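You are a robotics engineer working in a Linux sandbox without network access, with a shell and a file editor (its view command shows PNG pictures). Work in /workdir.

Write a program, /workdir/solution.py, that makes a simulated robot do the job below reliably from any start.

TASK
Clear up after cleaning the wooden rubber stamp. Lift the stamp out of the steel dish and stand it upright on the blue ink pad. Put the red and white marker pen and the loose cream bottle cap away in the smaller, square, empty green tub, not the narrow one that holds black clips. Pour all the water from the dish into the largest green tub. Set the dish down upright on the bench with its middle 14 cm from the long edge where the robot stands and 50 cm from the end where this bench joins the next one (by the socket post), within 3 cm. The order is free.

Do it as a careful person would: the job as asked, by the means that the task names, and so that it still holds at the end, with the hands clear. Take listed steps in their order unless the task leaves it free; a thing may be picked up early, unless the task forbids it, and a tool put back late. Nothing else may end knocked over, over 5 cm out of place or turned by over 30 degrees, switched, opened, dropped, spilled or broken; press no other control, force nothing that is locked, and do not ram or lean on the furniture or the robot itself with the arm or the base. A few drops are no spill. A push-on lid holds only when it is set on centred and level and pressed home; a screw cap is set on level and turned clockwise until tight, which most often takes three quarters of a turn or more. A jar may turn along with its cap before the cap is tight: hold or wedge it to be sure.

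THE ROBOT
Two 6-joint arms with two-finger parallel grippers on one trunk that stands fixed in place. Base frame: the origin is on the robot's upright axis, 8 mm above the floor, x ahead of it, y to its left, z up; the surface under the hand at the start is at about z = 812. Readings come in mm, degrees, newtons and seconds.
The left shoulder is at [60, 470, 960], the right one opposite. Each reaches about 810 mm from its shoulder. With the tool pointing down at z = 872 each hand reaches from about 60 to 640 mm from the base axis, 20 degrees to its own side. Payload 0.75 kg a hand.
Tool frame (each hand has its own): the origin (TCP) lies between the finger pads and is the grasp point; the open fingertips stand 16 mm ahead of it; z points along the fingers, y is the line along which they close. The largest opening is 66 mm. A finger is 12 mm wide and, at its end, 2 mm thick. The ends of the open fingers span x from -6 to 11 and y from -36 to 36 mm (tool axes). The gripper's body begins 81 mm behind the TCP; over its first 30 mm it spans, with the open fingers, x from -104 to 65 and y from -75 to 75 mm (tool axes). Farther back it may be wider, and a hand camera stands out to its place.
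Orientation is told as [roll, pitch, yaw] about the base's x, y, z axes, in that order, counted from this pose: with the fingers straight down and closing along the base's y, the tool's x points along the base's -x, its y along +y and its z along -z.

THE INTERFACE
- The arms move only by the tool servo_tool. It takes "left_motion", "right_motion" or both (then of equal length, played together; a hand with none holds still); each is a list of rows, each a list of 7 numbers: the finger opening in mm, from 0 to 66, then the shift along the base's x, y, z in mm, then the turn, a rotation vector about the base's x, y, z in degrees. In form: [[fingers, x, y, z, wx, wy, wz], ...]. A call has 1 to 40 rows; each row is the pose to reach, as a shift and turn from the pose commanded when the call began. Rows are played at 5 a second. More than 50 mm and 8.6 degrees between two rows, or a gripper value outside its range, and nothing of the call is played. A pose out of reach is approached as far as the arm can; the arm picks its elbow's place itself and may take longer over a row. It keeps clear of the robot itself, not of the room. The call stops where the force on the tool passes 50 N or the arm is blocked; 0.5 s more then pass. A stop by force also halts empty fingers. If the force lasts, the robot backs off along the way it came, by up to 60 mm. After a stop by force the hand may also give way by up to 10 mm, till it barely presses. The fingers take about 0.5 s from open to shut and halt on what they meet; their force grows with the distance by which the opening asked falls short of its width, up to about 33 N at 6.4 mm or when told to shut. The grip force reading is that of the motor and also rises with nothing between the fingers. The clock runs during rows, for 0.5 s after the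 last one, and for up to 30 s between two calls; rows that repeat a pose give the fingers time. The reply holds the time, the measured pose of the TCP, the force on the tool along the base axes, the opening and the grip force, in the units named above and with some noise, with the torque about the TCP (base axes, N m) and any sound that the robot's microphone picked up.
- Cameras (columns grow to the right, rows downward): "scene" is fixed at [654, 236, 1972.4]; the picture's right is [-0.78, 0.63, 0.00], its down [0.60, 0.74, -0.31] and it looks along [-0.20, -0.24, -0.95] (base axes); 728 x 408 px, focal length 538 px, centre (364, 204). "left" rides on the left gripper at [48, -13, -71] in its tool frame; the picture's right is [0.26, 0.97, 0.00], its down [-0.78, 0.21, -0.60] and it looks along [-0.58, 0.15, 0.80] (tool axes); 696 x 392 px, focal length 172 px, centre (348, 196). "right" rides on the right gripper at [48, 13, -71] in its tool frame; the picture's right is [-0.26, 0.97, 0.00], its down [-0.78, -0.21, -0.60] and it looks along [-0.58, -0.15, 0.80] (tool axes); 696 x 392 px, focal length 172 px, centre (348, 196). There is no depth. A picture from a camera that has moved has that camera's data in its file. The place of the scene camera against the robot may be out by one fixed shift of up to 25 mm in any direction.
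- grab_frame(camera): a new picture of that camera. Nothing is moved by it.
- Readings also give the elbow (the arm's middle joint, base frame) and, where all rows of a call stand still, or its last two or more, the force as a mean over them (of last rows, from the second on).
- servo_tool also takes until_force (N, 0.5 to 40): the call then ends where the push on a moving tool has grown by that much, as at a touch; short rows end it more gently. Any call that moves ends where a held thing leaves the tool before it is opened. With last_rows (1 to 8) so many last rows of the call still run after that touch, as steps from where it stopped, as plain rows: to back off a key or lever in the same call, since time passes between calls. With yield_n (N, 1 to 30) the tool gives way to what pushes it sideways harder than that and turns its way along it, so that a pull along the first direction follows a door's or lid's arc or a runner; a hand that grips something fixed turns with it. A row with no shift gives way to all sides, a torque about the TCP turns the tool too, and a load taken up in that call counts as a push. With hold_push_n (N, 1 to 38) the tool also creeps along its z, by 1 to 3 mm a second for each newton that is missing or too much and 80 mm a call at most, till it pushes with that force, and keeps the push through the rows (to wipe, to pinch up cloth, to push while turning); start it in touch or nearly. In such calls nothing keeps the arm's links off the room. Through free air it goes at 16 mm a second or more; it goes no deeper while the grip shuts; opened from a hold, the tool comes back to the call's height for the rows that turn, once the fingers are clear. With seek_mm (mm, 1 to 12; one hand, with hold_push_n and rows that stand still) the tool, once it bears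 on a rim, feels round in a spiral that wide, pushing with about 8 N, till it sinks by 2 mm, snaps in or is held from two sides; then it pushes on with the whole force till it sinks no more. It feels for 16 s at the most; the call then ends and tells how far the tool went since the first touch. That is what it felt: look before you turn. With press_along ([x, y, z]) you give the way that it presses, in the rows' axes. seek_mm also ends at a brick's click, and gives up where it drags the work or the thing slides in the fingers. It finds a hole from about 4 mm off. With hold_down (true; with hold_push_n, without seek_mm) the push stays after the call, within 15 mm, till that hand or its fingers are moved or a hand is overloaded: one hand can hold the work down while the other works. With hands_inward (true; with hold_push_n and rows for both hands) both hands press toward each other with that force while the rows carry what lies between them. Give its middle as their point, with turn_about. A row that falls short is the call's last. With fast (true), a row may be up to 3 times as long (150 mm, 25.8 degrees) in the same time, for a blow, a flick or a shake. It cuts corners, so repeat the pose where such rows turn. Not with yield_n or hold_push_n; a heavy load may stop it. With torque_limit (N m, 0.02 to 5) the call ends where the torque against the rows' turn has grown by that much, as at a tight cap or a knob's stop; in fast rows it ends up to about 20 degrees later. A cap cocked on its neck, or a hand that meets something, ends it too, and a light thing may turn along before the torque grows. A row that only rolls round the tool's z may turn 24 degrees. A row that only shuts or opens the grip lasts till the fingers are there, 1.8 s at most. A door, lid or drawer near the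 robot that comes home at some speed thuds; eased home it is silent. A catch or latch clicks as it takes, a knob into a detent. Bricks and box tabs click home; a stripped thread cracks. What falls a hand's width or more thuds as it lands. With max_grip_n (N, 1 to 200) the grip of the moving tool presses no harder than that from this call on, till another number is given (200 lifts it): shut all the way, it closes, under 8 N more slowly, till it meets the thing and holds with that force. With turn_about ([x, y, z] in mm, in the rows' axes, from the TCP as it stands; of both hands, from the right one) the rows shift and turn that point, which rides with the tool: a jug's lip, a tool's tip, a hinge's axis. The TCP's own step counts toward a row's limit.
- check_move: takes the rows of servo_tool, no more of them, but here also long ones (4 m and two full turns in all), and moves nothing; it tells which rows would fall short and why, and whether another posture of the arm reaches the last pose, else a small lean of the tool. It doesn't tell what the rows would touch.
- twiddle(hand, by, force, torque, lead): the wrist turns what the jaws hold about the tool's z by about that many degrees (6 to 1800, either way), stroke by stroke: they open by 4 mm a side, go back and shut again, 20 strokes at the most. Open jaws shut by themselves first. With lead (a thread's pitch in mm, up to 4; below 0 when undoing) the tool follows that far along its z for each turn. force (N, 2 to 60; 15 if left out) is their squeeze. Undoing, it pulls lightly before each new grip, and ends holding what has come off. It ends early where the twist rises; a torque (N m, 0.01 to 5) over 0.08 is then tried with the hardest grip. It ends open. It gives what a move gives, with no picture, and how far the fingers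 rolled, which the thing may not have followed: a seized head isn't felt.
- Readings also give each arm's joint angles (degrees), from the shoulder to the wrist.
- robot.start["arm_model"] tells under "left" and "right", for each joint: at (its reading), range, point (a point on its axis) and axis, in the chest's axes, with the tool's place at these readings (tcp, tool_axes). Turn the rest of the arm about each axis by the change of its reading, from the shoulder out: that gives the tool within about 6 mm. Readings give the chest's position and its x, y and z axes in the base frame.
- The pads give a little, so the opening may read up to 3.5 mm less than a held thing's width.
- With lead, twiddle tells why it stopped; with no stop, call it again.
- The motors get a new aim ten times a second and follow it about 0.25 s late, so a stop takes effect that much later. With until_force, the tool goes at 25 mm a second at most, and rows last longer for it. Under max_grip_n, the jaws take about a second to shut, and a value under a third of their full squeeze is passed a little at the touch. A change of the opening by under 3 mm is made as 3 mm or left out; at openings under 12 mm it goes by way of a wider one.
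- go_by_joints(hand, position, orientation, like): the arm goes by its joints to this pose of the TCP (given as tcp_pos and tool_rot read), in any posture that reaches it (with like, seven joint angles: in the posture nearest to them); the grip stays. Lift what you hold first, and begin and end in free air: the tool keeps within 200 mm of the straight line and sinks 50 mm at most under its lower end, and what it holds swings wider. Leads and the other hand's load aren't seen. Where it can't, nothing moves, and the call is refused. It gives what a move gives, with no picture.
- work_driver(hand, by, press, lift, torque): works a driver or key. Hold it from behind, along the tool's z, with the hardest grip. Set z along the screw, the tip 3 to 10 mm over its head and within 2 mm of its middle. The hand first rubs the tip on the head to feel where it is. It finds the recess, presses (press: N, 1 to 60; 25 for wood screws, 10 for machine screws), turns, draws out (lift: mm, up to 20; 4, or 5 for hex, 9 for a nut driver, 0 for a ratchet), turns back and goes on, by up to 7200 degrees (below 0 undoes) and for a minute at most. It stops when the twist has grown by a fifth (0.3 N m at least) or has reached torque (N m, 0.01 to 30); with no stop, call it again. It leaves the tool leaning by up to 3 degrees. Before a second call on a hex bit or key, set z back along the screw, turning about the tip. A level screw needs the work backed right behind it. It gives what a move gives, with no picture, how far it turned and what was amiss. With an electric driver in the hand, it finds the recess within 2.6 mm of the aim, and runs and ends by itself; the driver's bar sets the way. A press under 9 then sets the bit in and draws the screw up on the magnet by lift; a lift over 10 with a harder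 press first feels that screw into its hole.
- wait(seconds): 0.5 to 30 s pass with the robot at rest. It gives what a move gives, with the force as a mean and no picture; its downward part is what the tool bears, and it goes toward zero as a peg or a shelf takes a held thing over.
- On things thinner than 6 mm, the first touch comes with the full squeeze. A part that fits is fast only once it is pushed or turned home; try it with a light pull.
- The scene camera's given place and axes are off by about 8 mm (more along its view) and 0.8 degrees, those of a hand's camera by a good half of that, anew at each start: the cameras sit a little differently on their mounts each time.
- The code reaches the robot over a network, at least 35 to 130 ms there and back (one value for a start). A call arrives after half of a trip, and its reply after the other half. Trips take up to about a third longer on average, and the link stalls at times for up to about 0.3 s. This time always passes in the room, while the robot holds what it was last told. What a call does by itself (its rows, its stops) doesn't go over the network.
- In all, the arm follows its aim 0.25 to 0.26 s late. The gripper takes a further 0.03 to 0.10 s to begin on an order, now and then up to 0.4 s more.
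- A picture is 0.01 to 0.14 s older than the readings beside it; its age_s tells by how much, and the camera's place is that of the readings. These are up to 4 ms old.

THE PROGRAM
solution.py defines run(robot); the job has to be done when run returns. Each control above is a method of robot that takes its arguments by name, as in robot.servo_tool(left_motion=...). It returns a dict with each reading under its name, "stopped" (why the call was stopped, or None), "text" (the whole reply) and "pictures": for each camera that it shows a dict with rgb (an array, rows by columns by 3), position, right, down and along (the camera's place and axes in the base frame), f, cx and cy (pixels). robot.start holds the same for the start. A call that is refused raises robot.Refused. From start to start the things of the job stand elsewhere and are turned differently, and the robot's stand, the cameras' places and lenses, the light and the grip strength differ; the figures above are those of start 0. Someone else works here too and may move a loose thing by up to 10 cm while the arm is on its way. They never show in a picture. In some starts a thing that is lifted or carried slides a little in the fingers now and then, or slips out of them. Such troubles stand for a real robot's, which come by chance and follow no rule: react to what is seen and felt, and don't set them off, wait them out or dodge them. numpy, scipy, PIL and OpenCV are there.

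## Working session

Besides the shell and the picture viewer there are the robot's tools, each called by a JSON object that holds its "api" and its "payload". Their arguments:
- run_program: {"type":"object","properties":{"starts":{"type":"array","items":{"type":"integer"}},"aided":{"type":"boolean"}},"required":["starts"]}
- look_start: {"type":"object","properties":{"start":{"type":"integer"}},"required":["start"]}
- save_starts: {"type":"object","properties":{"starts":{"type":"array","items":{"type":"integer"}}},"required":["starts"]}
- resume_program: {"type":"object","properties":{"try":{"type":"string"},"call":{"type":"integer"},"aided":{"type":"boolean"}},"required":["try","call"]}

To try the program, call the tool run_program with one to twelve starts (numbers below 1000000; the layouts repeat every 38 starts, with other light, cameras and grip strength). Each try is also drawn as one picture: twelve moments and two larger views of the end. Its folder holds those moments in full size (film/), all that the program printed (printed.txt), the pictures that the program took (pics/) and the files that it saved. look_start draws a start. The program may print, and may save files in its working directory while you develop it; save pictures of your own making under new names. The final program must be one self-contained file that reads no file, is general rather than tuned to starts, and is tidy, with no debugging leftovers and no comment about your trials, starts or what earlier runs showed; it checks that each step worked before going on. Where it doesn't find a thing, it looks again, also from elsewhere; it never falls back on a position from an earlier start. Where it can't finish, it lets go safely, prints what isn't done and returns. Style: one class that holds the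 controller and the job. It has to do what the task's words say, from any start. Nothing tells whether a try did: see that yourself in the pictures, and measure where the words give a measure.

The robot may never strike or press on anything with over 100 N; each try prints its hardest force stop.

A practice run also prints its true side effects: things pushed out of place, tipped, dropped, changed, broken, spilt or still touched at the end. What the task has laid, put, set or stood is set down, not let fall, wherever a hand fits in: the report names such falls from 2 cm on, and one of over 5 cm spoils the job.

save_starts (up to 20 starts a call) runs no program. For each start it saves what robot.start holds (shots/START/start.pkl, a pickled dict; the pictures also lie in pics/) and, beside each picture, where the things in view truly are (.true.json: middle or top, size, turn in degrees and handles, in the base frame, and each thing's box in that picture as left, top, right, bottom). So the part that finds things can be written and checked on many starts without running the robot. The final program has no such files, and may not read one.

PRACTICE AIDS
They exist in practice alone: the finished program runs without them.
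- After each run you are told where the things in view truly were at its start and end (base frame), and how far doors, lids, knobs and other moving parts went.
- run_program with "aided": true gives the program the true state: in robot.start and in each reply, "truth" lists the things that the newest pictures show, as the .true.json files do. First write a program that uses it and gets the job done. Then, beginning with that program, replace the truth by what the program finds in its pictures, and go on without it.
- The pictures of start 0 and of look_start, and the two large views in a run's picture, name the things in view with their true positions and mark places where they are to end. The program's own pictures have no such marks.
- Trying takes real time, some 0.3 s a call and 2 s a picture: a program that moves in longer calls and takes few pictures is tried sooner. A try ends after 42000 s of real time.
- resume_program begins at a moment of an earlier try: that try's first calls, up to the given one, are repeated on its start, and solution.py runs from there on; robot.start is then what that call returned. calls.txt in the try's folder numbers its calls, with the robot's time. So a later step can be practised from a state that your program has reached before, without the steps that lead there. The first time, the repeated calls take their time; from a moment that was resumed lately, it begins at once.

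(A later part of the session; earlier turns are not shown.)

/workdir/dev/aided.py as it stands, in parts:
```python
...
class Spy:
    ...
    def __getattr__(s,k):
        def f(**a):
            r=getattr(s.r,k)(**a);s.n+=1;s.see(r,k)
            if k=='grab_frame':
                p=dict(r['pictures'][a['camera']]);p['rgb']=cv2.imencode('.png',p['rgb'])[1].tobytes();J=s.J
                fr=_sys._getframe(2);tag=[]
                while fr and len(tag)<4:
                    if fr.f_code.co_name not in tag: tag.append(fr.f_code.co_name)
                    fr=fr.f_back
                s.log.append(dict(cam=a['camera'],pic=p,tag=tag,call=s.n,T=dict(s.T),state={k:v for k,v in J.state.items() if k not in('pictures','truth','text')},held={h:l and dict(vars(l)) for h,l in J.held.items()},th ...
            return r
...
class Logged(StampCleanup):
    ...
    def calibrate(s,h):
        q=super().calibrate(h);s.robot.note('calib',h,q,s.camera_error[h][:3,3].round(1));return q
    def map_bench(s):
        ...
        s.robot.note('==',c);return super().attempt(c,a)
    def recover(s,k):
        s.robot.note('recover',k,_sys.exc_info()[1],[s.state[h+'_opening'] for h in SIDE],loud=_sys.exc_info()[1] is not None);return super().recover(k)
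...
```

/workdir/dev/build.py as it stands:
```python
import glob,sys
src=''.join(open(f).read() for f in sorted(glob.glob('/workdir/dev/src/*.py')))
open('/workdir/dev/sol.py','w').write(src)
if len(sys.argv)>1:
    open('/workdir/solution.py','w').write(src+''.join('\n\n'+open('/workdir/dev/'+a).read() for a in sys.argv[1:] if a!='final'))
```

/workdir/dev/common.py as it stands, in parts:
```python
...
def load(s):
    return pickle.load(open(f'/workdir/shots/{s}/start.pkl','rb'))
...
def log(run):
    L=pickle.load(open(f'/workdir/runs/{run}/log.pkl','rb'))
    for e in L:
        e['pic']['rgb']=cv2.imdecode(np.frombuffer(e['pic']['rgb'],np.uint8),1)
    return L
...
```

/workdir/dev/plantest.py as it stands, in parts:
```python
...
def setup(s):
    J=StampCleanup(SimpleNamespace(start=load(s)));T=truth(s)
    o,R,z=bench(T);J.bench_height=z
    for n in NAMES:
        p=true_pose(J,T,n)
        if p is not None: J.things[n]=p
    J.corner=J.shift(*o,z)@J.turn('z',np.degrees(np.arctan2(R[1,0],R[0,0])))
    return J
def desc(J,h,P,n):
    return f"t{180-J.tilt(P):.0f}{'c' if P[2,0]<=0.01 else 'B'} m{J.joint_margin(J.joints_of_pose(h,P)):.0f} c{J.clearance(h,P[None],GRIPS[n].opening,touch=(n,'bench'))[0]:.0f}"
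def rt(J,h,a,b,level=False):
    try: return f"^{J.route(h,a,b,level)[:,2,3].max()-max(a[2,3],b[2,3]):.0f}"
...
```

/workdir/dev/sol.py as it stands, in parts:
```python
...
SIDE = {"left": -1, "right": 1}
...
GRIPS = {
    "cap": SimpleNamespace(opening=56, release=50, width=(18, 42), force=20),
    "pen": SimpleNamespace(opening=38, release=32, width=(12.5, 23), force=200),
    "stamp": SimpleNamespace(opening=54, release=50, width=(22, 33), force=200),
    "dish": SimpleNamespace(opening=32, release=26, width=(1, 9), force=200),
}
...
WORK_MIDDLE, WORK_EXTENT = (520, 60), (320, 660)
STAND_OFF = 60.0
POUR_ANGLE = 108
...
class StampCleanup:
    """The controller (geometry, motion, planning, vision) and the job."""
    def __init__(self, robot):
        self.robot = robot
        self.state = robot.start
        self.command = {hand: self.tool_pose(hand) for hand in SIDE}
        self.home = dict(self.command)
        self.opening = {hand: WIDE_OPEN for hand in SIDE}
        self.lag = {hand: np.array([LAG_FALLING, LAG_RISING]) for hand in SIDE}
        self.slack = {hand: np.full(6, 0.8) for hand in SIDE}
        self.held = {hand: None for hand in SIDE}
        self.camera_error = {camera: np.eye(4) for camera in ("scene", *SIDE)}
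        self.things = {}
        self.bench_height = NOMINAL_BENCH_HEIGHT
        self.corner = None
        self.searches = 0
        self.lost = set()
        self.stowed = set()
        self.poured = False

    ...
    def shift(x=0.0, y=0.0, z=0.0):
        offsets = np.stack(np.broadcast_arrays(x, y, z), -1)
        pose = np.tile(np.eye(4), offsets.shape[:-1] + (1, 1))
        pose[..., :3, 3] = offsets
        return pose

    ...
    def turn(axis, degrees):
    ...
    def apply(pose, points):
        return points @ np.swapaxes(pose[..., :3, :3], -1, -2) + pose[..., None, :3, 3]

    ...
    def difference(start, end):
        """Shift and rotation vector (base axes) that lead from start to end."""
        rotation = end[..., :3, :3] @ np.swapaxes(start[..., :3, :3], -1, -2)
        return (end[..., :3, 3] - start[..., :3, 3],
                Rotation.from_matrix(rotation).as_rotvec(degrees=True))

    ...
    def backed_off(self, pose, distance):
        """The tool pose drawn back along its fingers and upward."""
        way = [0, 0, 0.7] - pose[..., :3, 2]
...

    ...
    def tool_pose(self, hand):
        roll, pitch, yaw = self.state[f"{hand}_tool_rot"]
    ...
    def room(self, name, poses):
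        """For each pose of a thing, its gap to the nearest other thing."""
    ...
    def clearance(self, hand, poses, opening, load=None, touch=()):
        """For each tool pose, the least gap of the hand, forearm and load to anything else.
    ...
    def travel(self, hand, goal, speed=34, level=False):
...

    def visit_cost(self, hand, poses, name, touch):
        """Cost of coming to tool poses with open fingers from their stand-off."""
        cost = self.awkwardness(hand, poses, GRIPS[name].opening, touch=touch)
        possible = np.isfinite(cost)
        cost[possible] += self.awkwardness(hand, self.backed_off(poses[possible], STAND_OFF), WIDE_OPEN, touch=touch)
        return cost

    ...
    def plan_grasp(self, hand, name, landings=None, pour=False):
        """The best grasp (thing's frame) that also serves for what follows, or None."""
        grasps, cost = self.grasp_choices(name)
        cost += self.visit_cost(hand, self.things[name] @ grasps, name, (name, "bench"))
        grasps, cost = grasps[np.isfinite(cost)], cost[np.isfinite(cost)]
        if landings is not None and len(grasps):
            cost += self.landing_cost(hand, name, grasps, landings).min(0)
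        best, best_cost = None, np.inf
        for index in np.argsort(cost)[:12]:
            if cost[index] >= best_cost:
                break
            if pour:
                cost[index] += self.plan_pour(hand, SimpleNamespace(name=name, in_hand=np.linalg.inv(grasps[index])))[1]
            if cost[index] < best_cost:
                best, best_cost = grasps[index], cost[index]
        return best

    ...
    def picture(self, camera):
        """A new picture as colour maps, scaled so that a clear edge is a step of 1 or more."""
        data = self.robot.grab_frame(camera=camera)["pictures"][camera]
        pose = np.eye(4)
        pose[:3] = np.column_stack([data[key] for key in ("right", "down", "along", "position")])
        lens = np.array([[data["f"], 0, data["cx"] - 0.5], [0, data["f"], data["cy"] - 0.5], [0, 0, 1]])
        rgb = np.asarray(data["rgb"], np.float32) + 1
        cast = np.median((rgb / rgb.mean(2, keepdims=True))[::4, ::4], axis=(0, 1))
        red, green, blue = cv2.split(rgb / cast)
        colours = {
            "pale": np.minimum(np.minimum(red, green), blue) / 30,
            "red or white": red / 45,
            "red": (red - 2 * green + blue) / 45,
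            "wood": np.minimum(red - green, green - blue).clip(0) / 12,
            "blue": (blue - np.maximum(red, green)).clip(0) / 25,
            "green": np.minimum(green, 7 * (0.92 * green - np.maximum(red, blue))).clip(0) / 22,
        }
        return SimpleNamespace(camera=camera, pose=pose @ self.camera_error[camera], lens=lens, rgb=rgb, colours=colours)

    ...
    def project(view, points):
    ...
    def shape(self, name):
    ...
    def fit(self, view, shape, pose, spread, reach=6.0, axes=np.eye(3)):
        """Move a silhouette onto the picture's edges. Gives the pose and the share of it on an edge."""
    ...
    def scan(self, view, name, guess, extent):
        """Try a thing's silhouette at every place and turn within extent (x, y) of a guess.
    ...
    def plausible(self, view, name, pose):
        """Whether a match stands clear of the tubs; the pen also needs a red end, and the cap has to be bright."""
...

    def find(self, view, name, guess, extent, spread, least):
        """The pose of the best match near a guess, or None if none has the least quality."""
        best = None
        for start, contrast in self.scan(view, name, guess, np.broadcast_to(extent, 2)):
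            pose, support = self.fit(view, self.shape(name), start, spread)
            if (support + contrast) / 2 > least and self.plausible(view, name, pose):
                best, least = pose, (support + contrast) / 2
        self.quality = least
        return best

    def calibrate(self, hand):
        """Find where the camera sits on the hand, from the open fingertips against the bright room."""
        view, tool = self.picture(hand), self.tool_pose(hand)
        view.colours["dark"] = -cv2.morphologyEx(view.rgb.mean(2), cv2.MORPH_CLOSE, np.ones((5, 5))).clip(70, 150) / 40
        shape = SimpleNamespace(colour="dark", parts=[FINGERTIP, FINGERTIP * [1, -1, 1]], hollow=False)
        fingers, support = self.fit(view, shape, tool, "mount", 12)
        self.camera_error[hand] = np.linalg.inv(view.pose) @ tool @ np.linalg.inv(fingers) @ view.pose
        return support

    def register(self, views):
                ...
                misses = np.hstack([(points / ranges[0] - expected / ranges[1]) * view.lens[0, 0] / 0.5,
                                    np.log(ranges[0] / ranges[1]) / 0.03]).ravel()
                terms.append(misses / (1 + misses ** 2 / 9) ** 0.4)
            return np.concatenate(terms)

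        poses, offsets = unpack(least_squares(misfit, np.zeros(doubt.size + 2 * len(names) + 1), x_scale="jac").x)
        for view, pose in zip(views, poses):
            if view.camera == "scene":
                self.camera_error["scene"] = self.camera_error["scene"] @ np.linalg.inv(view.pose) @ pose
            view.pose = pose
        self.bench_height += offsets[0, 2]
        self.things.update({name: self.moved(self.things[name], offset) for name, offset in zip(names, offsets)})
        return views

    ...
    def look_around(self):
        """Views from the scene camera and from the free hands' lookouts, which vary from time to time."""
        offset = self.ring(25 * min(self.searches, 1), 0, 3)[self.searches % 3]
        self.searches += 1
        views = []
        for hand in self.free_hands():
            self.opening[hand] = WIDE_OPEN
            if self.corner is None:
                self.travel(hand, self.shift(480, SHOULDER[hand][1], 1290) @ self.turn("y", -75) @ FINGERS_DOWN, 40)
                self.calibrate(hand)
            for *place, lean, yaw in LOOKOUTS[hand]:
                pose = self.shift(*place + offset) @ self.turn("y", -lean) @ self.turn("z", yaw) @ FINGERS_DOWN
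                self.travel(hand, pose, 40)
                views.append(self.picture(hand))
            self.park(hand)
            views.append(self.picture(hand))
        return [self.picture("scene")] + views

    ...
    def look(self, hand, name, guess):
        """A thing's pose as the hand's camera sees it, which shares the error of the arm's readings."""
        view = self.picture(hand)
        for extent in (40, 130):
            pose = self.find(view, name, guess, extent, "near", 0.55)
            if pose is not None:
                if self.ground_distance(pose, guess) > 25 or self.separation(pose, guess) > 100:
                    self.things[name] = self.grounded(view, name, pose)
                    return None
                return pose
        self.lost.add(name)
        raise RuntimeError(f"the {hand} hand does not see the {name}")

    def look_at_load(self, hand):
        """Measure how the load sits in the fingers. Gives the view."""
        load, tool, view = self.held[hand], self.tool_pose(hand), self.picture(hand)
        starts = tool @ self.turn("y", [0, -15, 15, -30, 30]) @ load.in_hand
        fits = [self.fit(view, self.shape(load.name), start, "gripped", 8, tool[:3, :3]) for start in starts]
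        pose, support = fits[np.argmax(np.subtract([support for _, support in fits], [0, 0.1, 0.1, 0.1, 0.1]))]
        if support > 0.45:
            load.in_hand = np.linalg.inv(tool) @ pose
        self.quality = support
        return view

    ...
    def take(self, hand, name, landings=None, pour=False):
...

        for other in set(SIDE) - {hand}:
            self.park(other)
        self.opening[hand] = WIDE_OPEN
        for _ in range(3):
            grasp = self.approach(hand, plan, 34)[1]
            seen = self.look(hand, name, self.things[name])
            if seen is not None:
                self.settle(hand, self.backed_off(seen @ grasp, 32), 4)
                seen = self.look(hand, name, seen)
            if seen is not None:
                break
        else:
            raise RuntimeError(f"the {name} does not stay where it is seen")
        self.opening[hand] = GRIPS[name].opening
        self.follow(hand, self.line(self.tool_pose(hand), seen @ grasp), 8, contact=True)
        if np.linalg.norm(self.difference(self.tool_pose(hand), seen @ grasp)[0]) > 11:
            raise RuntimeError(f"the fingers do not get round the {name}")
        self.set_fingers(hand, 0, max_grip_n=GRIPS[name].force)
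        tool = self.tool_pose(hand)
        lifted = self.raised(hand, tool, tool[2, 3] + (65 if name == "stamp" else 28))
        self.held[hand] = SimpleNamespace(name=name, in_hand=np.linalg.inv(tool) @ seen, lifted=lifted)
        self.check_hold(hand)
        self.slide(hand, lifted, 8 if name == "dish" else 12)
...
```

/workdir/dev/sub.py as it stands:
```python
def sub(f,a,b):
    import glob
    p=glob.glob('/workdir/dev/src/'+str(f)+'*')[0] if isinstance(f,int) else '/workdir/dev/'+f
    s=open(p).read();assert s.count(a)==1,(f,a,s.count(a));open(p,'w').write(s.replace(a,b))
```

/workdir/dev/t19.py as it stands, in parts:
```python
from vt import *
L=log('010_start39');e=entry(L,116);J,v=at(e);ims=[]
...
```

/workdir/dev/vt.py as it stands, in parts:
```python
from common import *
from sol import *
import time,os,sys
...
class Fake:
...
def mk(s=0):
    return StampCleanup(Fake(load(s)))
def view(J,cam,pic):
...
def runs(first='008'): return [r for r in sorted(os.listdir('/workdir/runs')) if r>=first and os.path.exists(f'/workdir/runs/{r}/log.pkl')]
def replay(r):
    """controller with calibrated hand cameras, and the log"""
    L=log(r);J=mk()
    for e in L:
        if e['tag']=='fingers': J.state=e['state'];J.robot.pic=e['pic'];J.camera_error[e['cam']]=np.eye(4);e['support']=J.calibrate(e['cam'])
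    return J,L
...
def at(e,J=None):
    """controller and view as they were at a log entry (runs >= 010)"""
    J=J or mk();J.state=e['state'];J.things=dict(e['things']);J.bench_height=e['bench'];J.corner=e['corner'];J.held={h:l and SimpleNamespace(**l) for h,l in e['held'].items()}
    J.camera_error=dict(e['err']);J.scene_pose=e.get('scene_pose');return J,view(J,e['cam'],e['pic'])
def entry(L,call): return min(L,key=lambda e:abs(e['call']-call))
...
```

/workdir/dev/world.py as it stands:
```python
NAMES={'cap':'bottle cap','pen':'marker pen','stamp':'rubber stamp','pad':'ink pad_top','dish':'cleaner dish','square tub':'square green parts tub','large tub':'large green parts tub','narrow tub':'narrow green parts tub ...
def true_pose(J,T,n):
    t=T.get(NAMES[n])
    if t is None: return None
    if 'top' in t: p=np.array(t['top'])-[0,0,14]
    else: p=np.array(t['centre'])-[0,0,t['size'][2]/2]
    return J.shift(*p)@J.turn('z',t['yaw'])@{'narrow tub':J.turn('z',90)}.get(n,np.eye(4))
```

View /workdir/tmp/a.png

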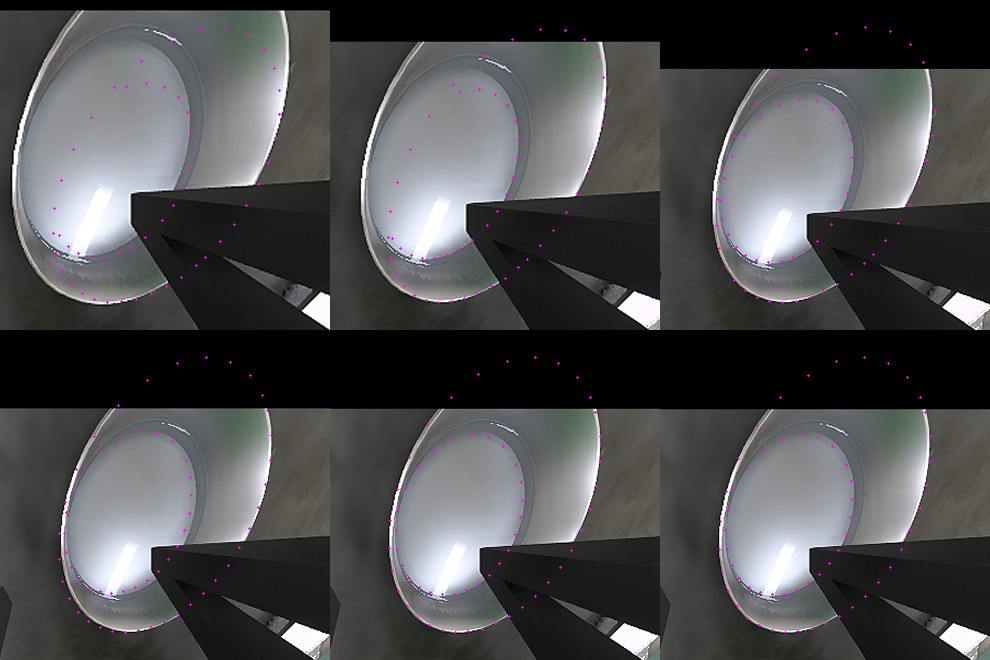

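```bash
cd /workdir/dev && python3 - <<'EOF'
from sub import sub
sub(4,'''    def find(self, view, name, guess, extent, spread, least):
        """The pose of the best match near a guess, or None if none has the least quality."""
        best = None
        for start, contrast in self.scan(view, name, guess, np.broadcast_to(extent, 2)):
            pose, support = self.fit(view, self.shape(name), start, spread)
            if (support + contrast) / 2 > least and self.plausible(view, name, pose):
                best, least = pose, (support + contrast) / 2
''','''    def find(self, view, name, guesses, extent, spread, least):
        """The pose of the best match near one or more guesses, or None if none has the least quality."""
        best = None
        for guess in np.reshape(guesses, (-1, 4, 4)):
            for start, contrast in self.scan(view, name, guess, np.broadcast_to(extent, 2)):
                pose, support = self.fit(view, self.shape(name), start, spread)
                if (support + contrast) / 2 > least and self.plausible(view, name, pose):
                    best, least = pose, (support + contrast) / 2
''')
sub(4,'''        return SimpleNamespace(camera=camera, pose=pose @ self.camera_error[camera], lens=lens, rgb=rgb, colours=colours)''',
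'''        pose = self.scene_error @ pose if camera == "scene" else pose @ self.mount_error[camera]
        return SimpleNamespace(camera=camera, pose=pose, lens=lens, rgb=rgb, colours=colours)''')
sub(4,'''        self.camera_error[hand] = np.linalg.inv(view.pose) @ tool @ np.linalg.inv(fingers) @ view.pose
        return support''','''        if support > 0.4:
            self.mount_error[hand] = self.mount_error[hand] @ np.linalg.inv(view.pose) @ tool @ np.linalg.inv(fingers) @ view.pose
        self.hand_camera[hand] = SimpleNamespace(pose=np.linalg.inv(fingers) @ view.pose, lens=view.lens)
        return support''')
sub(4,'''                self.camera_error["scene"] = self.camera_error["scene"] @ np.linalg.inv(view.pose) @ pose''','''                self.scene_error = pose @ np.linalg.inv(view.pose) @ self.scene_error''')
sub(0,'''        self.camera_error = {camera: np.eye(4) for camera in ("scene", *SIDE)}
''','''        self.mount_error = {hand: np.eye(4) for hand in SIDE}
        self.scene_error = np.eye(4)
        self.hand_camera = {}
''')
sub(5,'''            if self.corner is None:
                self.travel(''','''            if hand not in self.hand_camera:
                self.travel(''')
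sub(5,'self.find(view, name, guess, extent, "near", 0.55)','self.find(view, name, self.shift(z=[0, -9, 9]) @ guess, extent, "near", 0.55)')
sub(5,'''    def look_at_load(self''','''    def align_map(self, name, seen):
        """Shift all that is known toward a close look at one thing, which is the surest measure."""
        mapped, near = self.apply(np.array([self.things[name], seen]), self.shape(name).middle)[:, 0]
        change = self.shift(*0.7 * (near - mapped))
        self.things = {name: change @ pose for name, pose in self.things.items()}
        self.scene_error = change @ self.scene_error
        self.bench_height += change[2, 3]
        if self.corner is not None:
            self.corner = change @ self.corner

    def look_at_load(self''')
sub(6,'''        self.opening[hand] = GRIPS[name].opening
''','''        self.align_map(name, seen)
        self.opening[hand] = GRIPS[name].opening
''')
sub(3,'''    def visit_cost(self''','''    def share_out_of_view(self, hand, name, grasps):
        """For each grasp, how much of the thing the hand's camera would miss on the way there."""
        camera = self.hand_camera[hand]
        to_tool = np.linalg.inv(self.backed_off(self.things[name] @ grasps, CLOSE_LOOK)) @ self.things[name]
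        pixels = self.project(camera, self.apply(to_tool, np.vstack(self.shape(name).parts)[::4]))
        return (np.abs(pixels / camera.lens[:2, 2] - 1) > 0.95).any(-1).mean(-1)

    def visit_cost(self''')
sub(3,'''        cost += self.visit_cost(hand, self.things[name] @ grasps''','''        cost += 100 * self.share_out_of_view(hand, name, grasps)
        cost += self.visit_cost(hand, self.things[name] @ grasps''')
sub(0,'STAND_OFF = 60.0','STAND_OFF, CLOSE_LOOK = 60.0, 32.0')
sub(6,'self.backed_off(seen @ grasp, 32)','self.backed_off(seen @ grasp, CLOSE_LOOK)')
sub('aided.py','def recover(s,k):','def recover(s,keep):\n        k=keep')
sub('aided.py','err=dict(J.camera_error)','err=dict(J.mount_error),scene_error=J.scene_error')
sub('aided.py','s.camera_error[h]','s.mount_error[h]')
sub('vt.py',"J.camera_error=dict(e['err']);J.scene_pose=e.get('scene_pose')","J.mount_error=dict(e['err']);J.scene_error=e.get('scene_error',np.eye(4))")
sub('vt.py',"J.camera_error[e['cam']]","J.mount_error[e['cam']]")
sub('vt.py',"    return StampCleanup(Fake(load(s)))","""    J=StampCleanup(Fake(load(s)))
    for h in SIDE: v=view(J,h,J.state['pictures'][h]);J.hand_camera[h]=SimpleNamespace(pose=np.linalg.inv(J.tool_pose(h))@v.pose,lens=v.lens)
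    return J""")
sub('plantest.py','from common import *\nfrom sol import *','from vt import *')
sub('plantest.py','J=StampCleanup(SimpleNamespace(start=load(s)))','J=mk(s)')
sub('plantest.py','''[0]:.0f}"
def rt''','''[0]:.0f} v{100*J.share_out_of_view(h,n,(np.linalg.inv(J.things[n])@P)[None])[0]:.0f}"
def rt''')
EOF
python3 build.py; cat > t20.py <<'EOF'
from vt import *
for r in runs('010'):
  for e in log(r):
    if e['tag'][0]=='look_at_load':
        J,v=at(e);h=e['cam'];l=J.held[h];t=J.tool_pose(h)
        F=[J.fit(v,J.shape(l.name),s,'gripped',8,t[:3,:3]) for s in t@J.turn('y',[0,-15,15,-30,30])@l.in_hand]
        print(r,l.name,*['%.2f@%.0f'%(s,J.difference(l.in_hand,np.linalg.inv(t)@p)[1][1]) for p,s in F])
EOF
python3 t20.py; python3 plantest.py | cut -c1-210
```

```text
010_start39 pen 0.76@-2 0.76@-2 0.75@-2 0.49@-16 0.65@-0
010_start39 cap 0.96@-0 0.96@-1 0.96@1 0.95@-2 0.96@2
010_start39 stamp 0.75@-0 0.76@-0 0.74@0 0.47@-11 0.25@35
010_start39 stamp 0.79@0 0.79@0 0.74@0 0.61@-5 0.23@38
010_start39 stamp 0.78@-1 0.79@-1 0.75@-1 0.63@-6 0.24@39
010_start49 pen 0.78@19 0.78@20 0.78@20 0.30@-23 0.80@20
010_start49 cap 0.88@-1 0.88@-2 0.88@-1 0.88@-2 0.89@-1
010_start49 stamp 0.77@-0 0.78@-0 0.77@0 0.31@-28 0.32@16
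010_start49 stamp 0.80@1 0.82@0 0.79@1 0.36@-27 0.30@34
010_start49 stamp 0.75@-1 0.76@-1 0.75@-1 0.60@-4 0.31@32
010_start49 dish 0.57@1 0.56@0 0.55@2 0.15@-39 0.24@31
010_start49 dish 0.63@1 0.67@1 0.43@5 0.15@-31 0.37@31
010_start49 dish 0.68@0 0.68@0 0.39@12 0.15@-35 0.43@31
0 pen ^0t0c m34 c54 v0 ^17 z48 | cap ^0t30c m18 c34 v0 ^0 z8 | st ^0t35c m18 c34 v0^40 t35c m34 c21 v0 | di ^0t23c m15 c38 v0^16 pour33^22 t23c m26 c57 v0 1s
1 pen ^0t0c m30 c54 v0 ^0 z48 | cap ^0t15c m18 c26 v0 ^0 z36 | st ^0t35c m18 c34 v0^10 t35c m43 c44 v100 | dish NONE 1s
2 pen ^0t0c m21 c52 v0 ^0 z48 | cap ^0t40c m11 c18 v0 ^2 z8 | st ^0t45c m9 c25 v0^100 t45c m30 c45 v0 | di ^0t19c m21 c45 v0^18 pour31^22 t19c m34 c67 v0 1s
3 pen ^0t0c m19 c42 v0 ^0 z20 | cap ^0t30c m17 c34 v0 ^0 z-23 | st ^0t35c m18 c33 v0^10 t35c m23 c27 v100 | di ^0t19c m14 c45 v0^18 pour29^22 t19c m32 c67 v0 1s
4 pen ^0t0c m21 c54 v0 ^0 z49 | cap ^0t40c m7 c18 v0 ^28 z19 | st ^41t50c m10 c20 v0^10 t50c m35 c44 v100 | di ^0t23c m15 c38 v0^18 pour32^0 t23c m25 c56 v0 1s
5 pen ^0t30c m20 c18 v0 ^0 z17 | cap ^0t35c m14 c26 v0 ^28 z19 | st ^11t45c m14 c25 v0^10 t45c m19 c45 v0 | di ^0t19c m20 c45 v0^18 pour31^22 t19c m38 c51 v0 1s
6 pen ^0t0c m24 c44 v0 ^0 z49 | cap ^0t30c m16 c34 v0 ^0 z-23 | st ^0t35c m18 c34 v0^10 t35c m38 c44 v85 | di ^0t19c m24 c45 v0^16 pour32^22 t19c m35 c24 v0 1s
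7 pen ^0t10c m17 c34 v3 ^0 z34 | cap ^0t35c m14 c26 v0 ^0 z-23 | st ^0t40c m15 c31 v0^10 t40c m22 c45 v92 | di ^0t19c m19 c45 v0^18 pour32^22 t19c m39 c59 v0 1s
8 pen ^0t0c m18 c54 v0 ^0 z35 | cap ^0t35c m18 c26 v0 ^0 z-7 | st ^0t45c m16 c26 v0^70 t45c m34 c29 v0 | di ^0t23c m19 c38 v0^16 pour32^22 t23c m27 c57 v0 1s
9 pen ^0t0c m20 c45 v0 ^0 z49 | cap ^0t25c m19 c40 v0 ^0 z8 | st ^0t30c m18 c34 v0^10 t30c m30 c44 v0 | di ^0t19c m17 c45 v0^16 pour32^22 t19c m32 c64 v0 1s
10 pen ^0t0c m37 c54 v0 ^0 z35 | cap ^0t35c m13 c26 v0 ^0 z-8 | st ^0t40c m13 c31 v0^10 t40c m18 c45 v0 | di ^0t23c m17 c38 v0^18 pour30^22 t23c m25 c57 v0 1s
11 pen ^0t0c m18 c54 v0 ^0 z49 | cap ^0t35c m13 c26 v0 ^0 z8 | st ^10t40c m14 c25 v0^100 t40c m22 c45 v0 | di ^0t23c m16 c38 v0^18 pour31^22 t23c m28 c57 v0 1s
12 pen ^0t10c m17 c47 v0 ^0 z46 | cap ^0t40c m9 c18 v0 ^0 z21 | st ^0t55c m5 c17 v0^10 t55c m21 c36 v100 | di ^0t19c m19 c45 v0^18 pour32^22 t19c m39 c67 v0 1s
13 pen ^0t0c m31 c40 v0 ^20 z34 | cap ^0t20c m20 c41 v0 ^0 z-37 | st ^12t30c m17 c34 v0^10 t30c m18 c38 v100 | di ^0t19c m15 c45 v0^16 pour33^22 t19c m32 c55 v0 1s
14 pen ^0t0c m17 c40 v0 ^0 z49 | cap ^0t35c m18 c26 v0 ^0 z-23 | st ^0t40c m17 c31 v0^10 t40c m39 c45 v100 | di ^0t19c m23 c45 v0^16 pour32^22 t19c m38 c36 v0 1s
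15 pen ^0t0c m34 c54 v0 ^0 z49 | cap ^0t35c m16 c25 v0 ^0 z-23 | st ^0t35c m16 c34 v0^10 t35c m16 c22 v95 | di ^0t19c m23 c45 v0^16 pour31^22 t19c m37 c37 v0 1s
16 pen ^0t0c m22 c54 v0 ^0 z49 | cap ^0t30c m16 c34 v0 ^0 z-8 | st ^0t35c m15 c33 v0^10 t35c m28 c44 v26 | di ^0t19c m22 c45 v0^18 pour32^22 t19c m34 c58 v0 1s
17 pen ^0t0c m27 c44 v0 ^0 z34 | cap ^0t35c m15 c26 v0 ^0 z8 | st ^0t45c m14 c26 v0^10 t45c m38 c45 v100 | di ^0t19c m20 c45 v0^16 pour32^22 t19c m38 c52 v0 1s
18 pen ^0t0c m35 c54 v0 ^0 z48 | cap ^0t35c m17 c26 v0 ^2 z-7 | st ^0t40c m16 c31 v0^100 t40c m40 c24 v0 | di ^0t19c m20 c45 v0^16 pour32^22 t19c m35 c67 v0 1s
19 pen ^0t0c m16 c52 v0 ^0 z20 | cap ^0t35c m18 c26 v0 ^0 z8 | st ^0t35c m16 c32 v0^10 t35c m42 c44 v0 | di ^0t19c m19 c45 v0^16 pour31^22 t19c m39 c51 v0 1s
20 pen ^0t10c m19 c44 v3 ^0 z20 | cap ^0t35c m15 c26 v0 ^0 z8 | st ^0t45c m11 c25 v0^10 t45c m36 c45 v92 | di ^0t30c m16 c31 v0^18 pour33^22 t30c m26 c44 v0 1s
21 pen ^0t0c m21 c53 v0 ^0 z34 | cap ^0t25c m17 c39 v0 ^0 z-22 | st ^11t30c m18 c33 v0^10 t30c m42 c44 v100 | di ^0t19c m16 c45 v0^16 pour32^22 t19c m34 c65 v0 1s
22 pen ^0t0c m23 c30 v0 ^0 z34 | cap ^0t35c m12 c25 v0 ^0 z22 | st ^0t45c m12 c25 v0^10 t45c m39 c45 v100 | di ^0t19c m21 c45 v0^16 pour32^22 t19c m40 c62 v0 1s
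23 pen ^0t0c m32 c44 v0 ^0 z34 | cap ^0t20c m20 c44 v0 ^0 z22 | st ^0t30c m17 c33 v0^10 t30c m40 c44 v0 | di ^0t30c m15 c31 v0^18 pour34^22 t30c m20 c41 v0 1s
24 pen ^0t0c m19 c42 v0 ^0 z20 | cap ^0t35c m13 c26 v0 ^0 z8 | st ^0t45c m13 c25 v0^10 t45c m21 c45 v0 | di ^0t19c m20 c45 v0^18 pour32^22 t19c m36 c67 v0 1s
25 pen ^0t0c m21 c54 v0 ^0 z48 | cap ^0t35c m16 c26 v0 ^2 z8 | st ^0t60c m6 c14 v2^130 t60c m14 c29 v0 | di ^0t23c m18 c38 v0^16 pour31^22 t23c m25 c57 v0 1s
26 pen ^0t0c m35 c54 v0 ^0 z34 | cap ^0t30c m17 c34 v0 ^0 z-6 | st ^0t35c m18 c32 v0^10 t35c m22 c44 v0 | di ^0t23c m19 c38 v0^16 pour32^22 t23c m29 c57 v0 1s
27 pen ^0t10c m41 c4 v0 ^0 z29 | cap ^0t25c m20 c39 v0 ^0 z-8 | st ^0t25c m19 c32 v0^10 t25c m36 c43 v0 | di ^0t19c m18 c45 v0^18 pour31^22 t19c m34 c47 v0 1s
28 pen ^0t0c m25 c43 v0 ^0 z48 | cap ^0t30c m19 c34 v0 ^0 z-8 | st ^11t30c m16 c28 v0^70 t30c m31 c44 v0 | di ^0t23c m19 c38 v0^18 pour31^22 t23c m26 c57 v0 1s
29 pen ^0t20B m24 c23 v0 ^0 z34 | cap ^0t25c m18 c40 v0 ^0 z-7 | st ^0t30c m19 c33 v0^10 t30c m40 c44 v100 | di ^0t30c m16 c31 v0^18 pour33^22 t30c m21 c44 v0 1s
30 pen ^0t0c m18 c46 v0 ^0 z49 | cap ^0t40c m7 c18 v0 ^26 z5 | st ^10t45c m12 c25 v0^10 t45c m38 c45 v0 | di ^0t23c m26 c38 v0^18 pour33^22 t23c m25 c57 v0 1s
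31 pen ^0t0c m18 c27 v0 ^0 z34 | cap ^0t35c m11 c26 v0 ^0 z-7 | st ^0t45c m14 c25 v0^10 t45c m36 c45 v16 | di ^0t19c m20 c45 v0^18 pour31^22 t19c m38 c67 v0 1s
32 pen ^0t0c m31 c22 v0 ^0 z20 | cap ^0t25c m17 c39 v0 ^0 z-37 | st ^0t30c m19 c33 v0^10 t30c m23 c31 v100 | di ^0t23c m15 c38 v0^18 pour33^22 t23c m29 c46 v0 1s
33 pen ^0t0c m21 c21 v0 ^0 z20 | cap ^0t35c m15 c25 v0 ^0 z-22 | st ^0t40c m17 c31 v0^10 t40c m21 c45 v0 | di ^0t19c m20 c45 v0^16 pour31^22 t19c m38 c43 v0 1s
34 pen ^0t0c m44 c54 v0 ^0 z-23 | cap ^0t30c m19 c34 v0 ^0 z-37 | st ^0t30c m17 c34 v0^130 t30c m33 c44 v100 | di ^0t19c m21 c45 v0^16 pour31^22 t19c m36 c33 v0 2s
35 pen ^0t0c m19 c54 v0 ^0 z48 | cap ^0t35c m11 c26 v0 ^0 z-7 | st ^0t50c m11 c21 v0^10 t50c m22 c44 v70 | di ^0t19c m20 c45 v0^16 pour33^22 t19c m40 c67 v0 1s
36 pen ^0t0c m40 c54 v0 ^0 z35 | cap ^0t20c m19 c40 v0 ^0 z-7 | st ^0t25c m20 c34 v0^10 t25c m30 c43 v100 | di ^0t39c m10 c22 v0^16 pour34^22 t39c m16 c29 v0 1s
37 pen ^0t10c m25 c44 v0 ^0 z-8 | cap ^0t35c m12 c26 v0 ^0 z-7 | st ^0t50c m14 c21 v0^40 t50c m17 c45 v0 | di ^0t19c m21 c45 v0^16 pour31^22 t19c m40 c63 v0 1s
```

```bash
cd /workdir/dev && cat > t21.py <<'EOF'
from plantest import *
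for s in range(38):
    o=[]
    for order in(('pen','cap'),('cap','pen')):
        J=setup(s)
        for n in order:
            g=J.plan_grasp('right',n);P=J.things[n]@g
            o.append(round(J.clearance('right',P[None],GRIPS[n].opening,touch=(n,'bench'))[0]));J.things.pop(n)
    if min(o)<18: print(s,o,setup(s).room('pen',setup(s).things['pen'][None]))
EOF
python3 t21.py
```

```text
5 [18, 26, 6, 31] [22.16416616]
7 [34, 26, 16, 34] [34.43863507]
11 [54, 26, 16, 54] [45.16677385]
20 [44, 26, 16, 44] [16.47832262]
27 [4, 39, 39, 4] [0.]
35 [54, 26, 15, 54] [56.48604296]
```

```bash
cd /workdir/dev && python3 - <<'EOF'
from sub import sub
sub(5,'''        starts = tool @ self.turn("y", [0, -15, 15, -30, 30]) @ load.in_hand''','''        starts = tool @ self.turn("y", [0, -25, 25]) @ load.in_hand''')
sub(5,'[0, 0.1, 0.1, 0.1, 0.1]','[0, 0.1, 0.1]')
sub(5,'''        if support > 0.45:
''','''        if support > 0.45 and load.name != "pen":
''')
EOF
python3 build.py world.py aided.py
```

```text
(no output)
```

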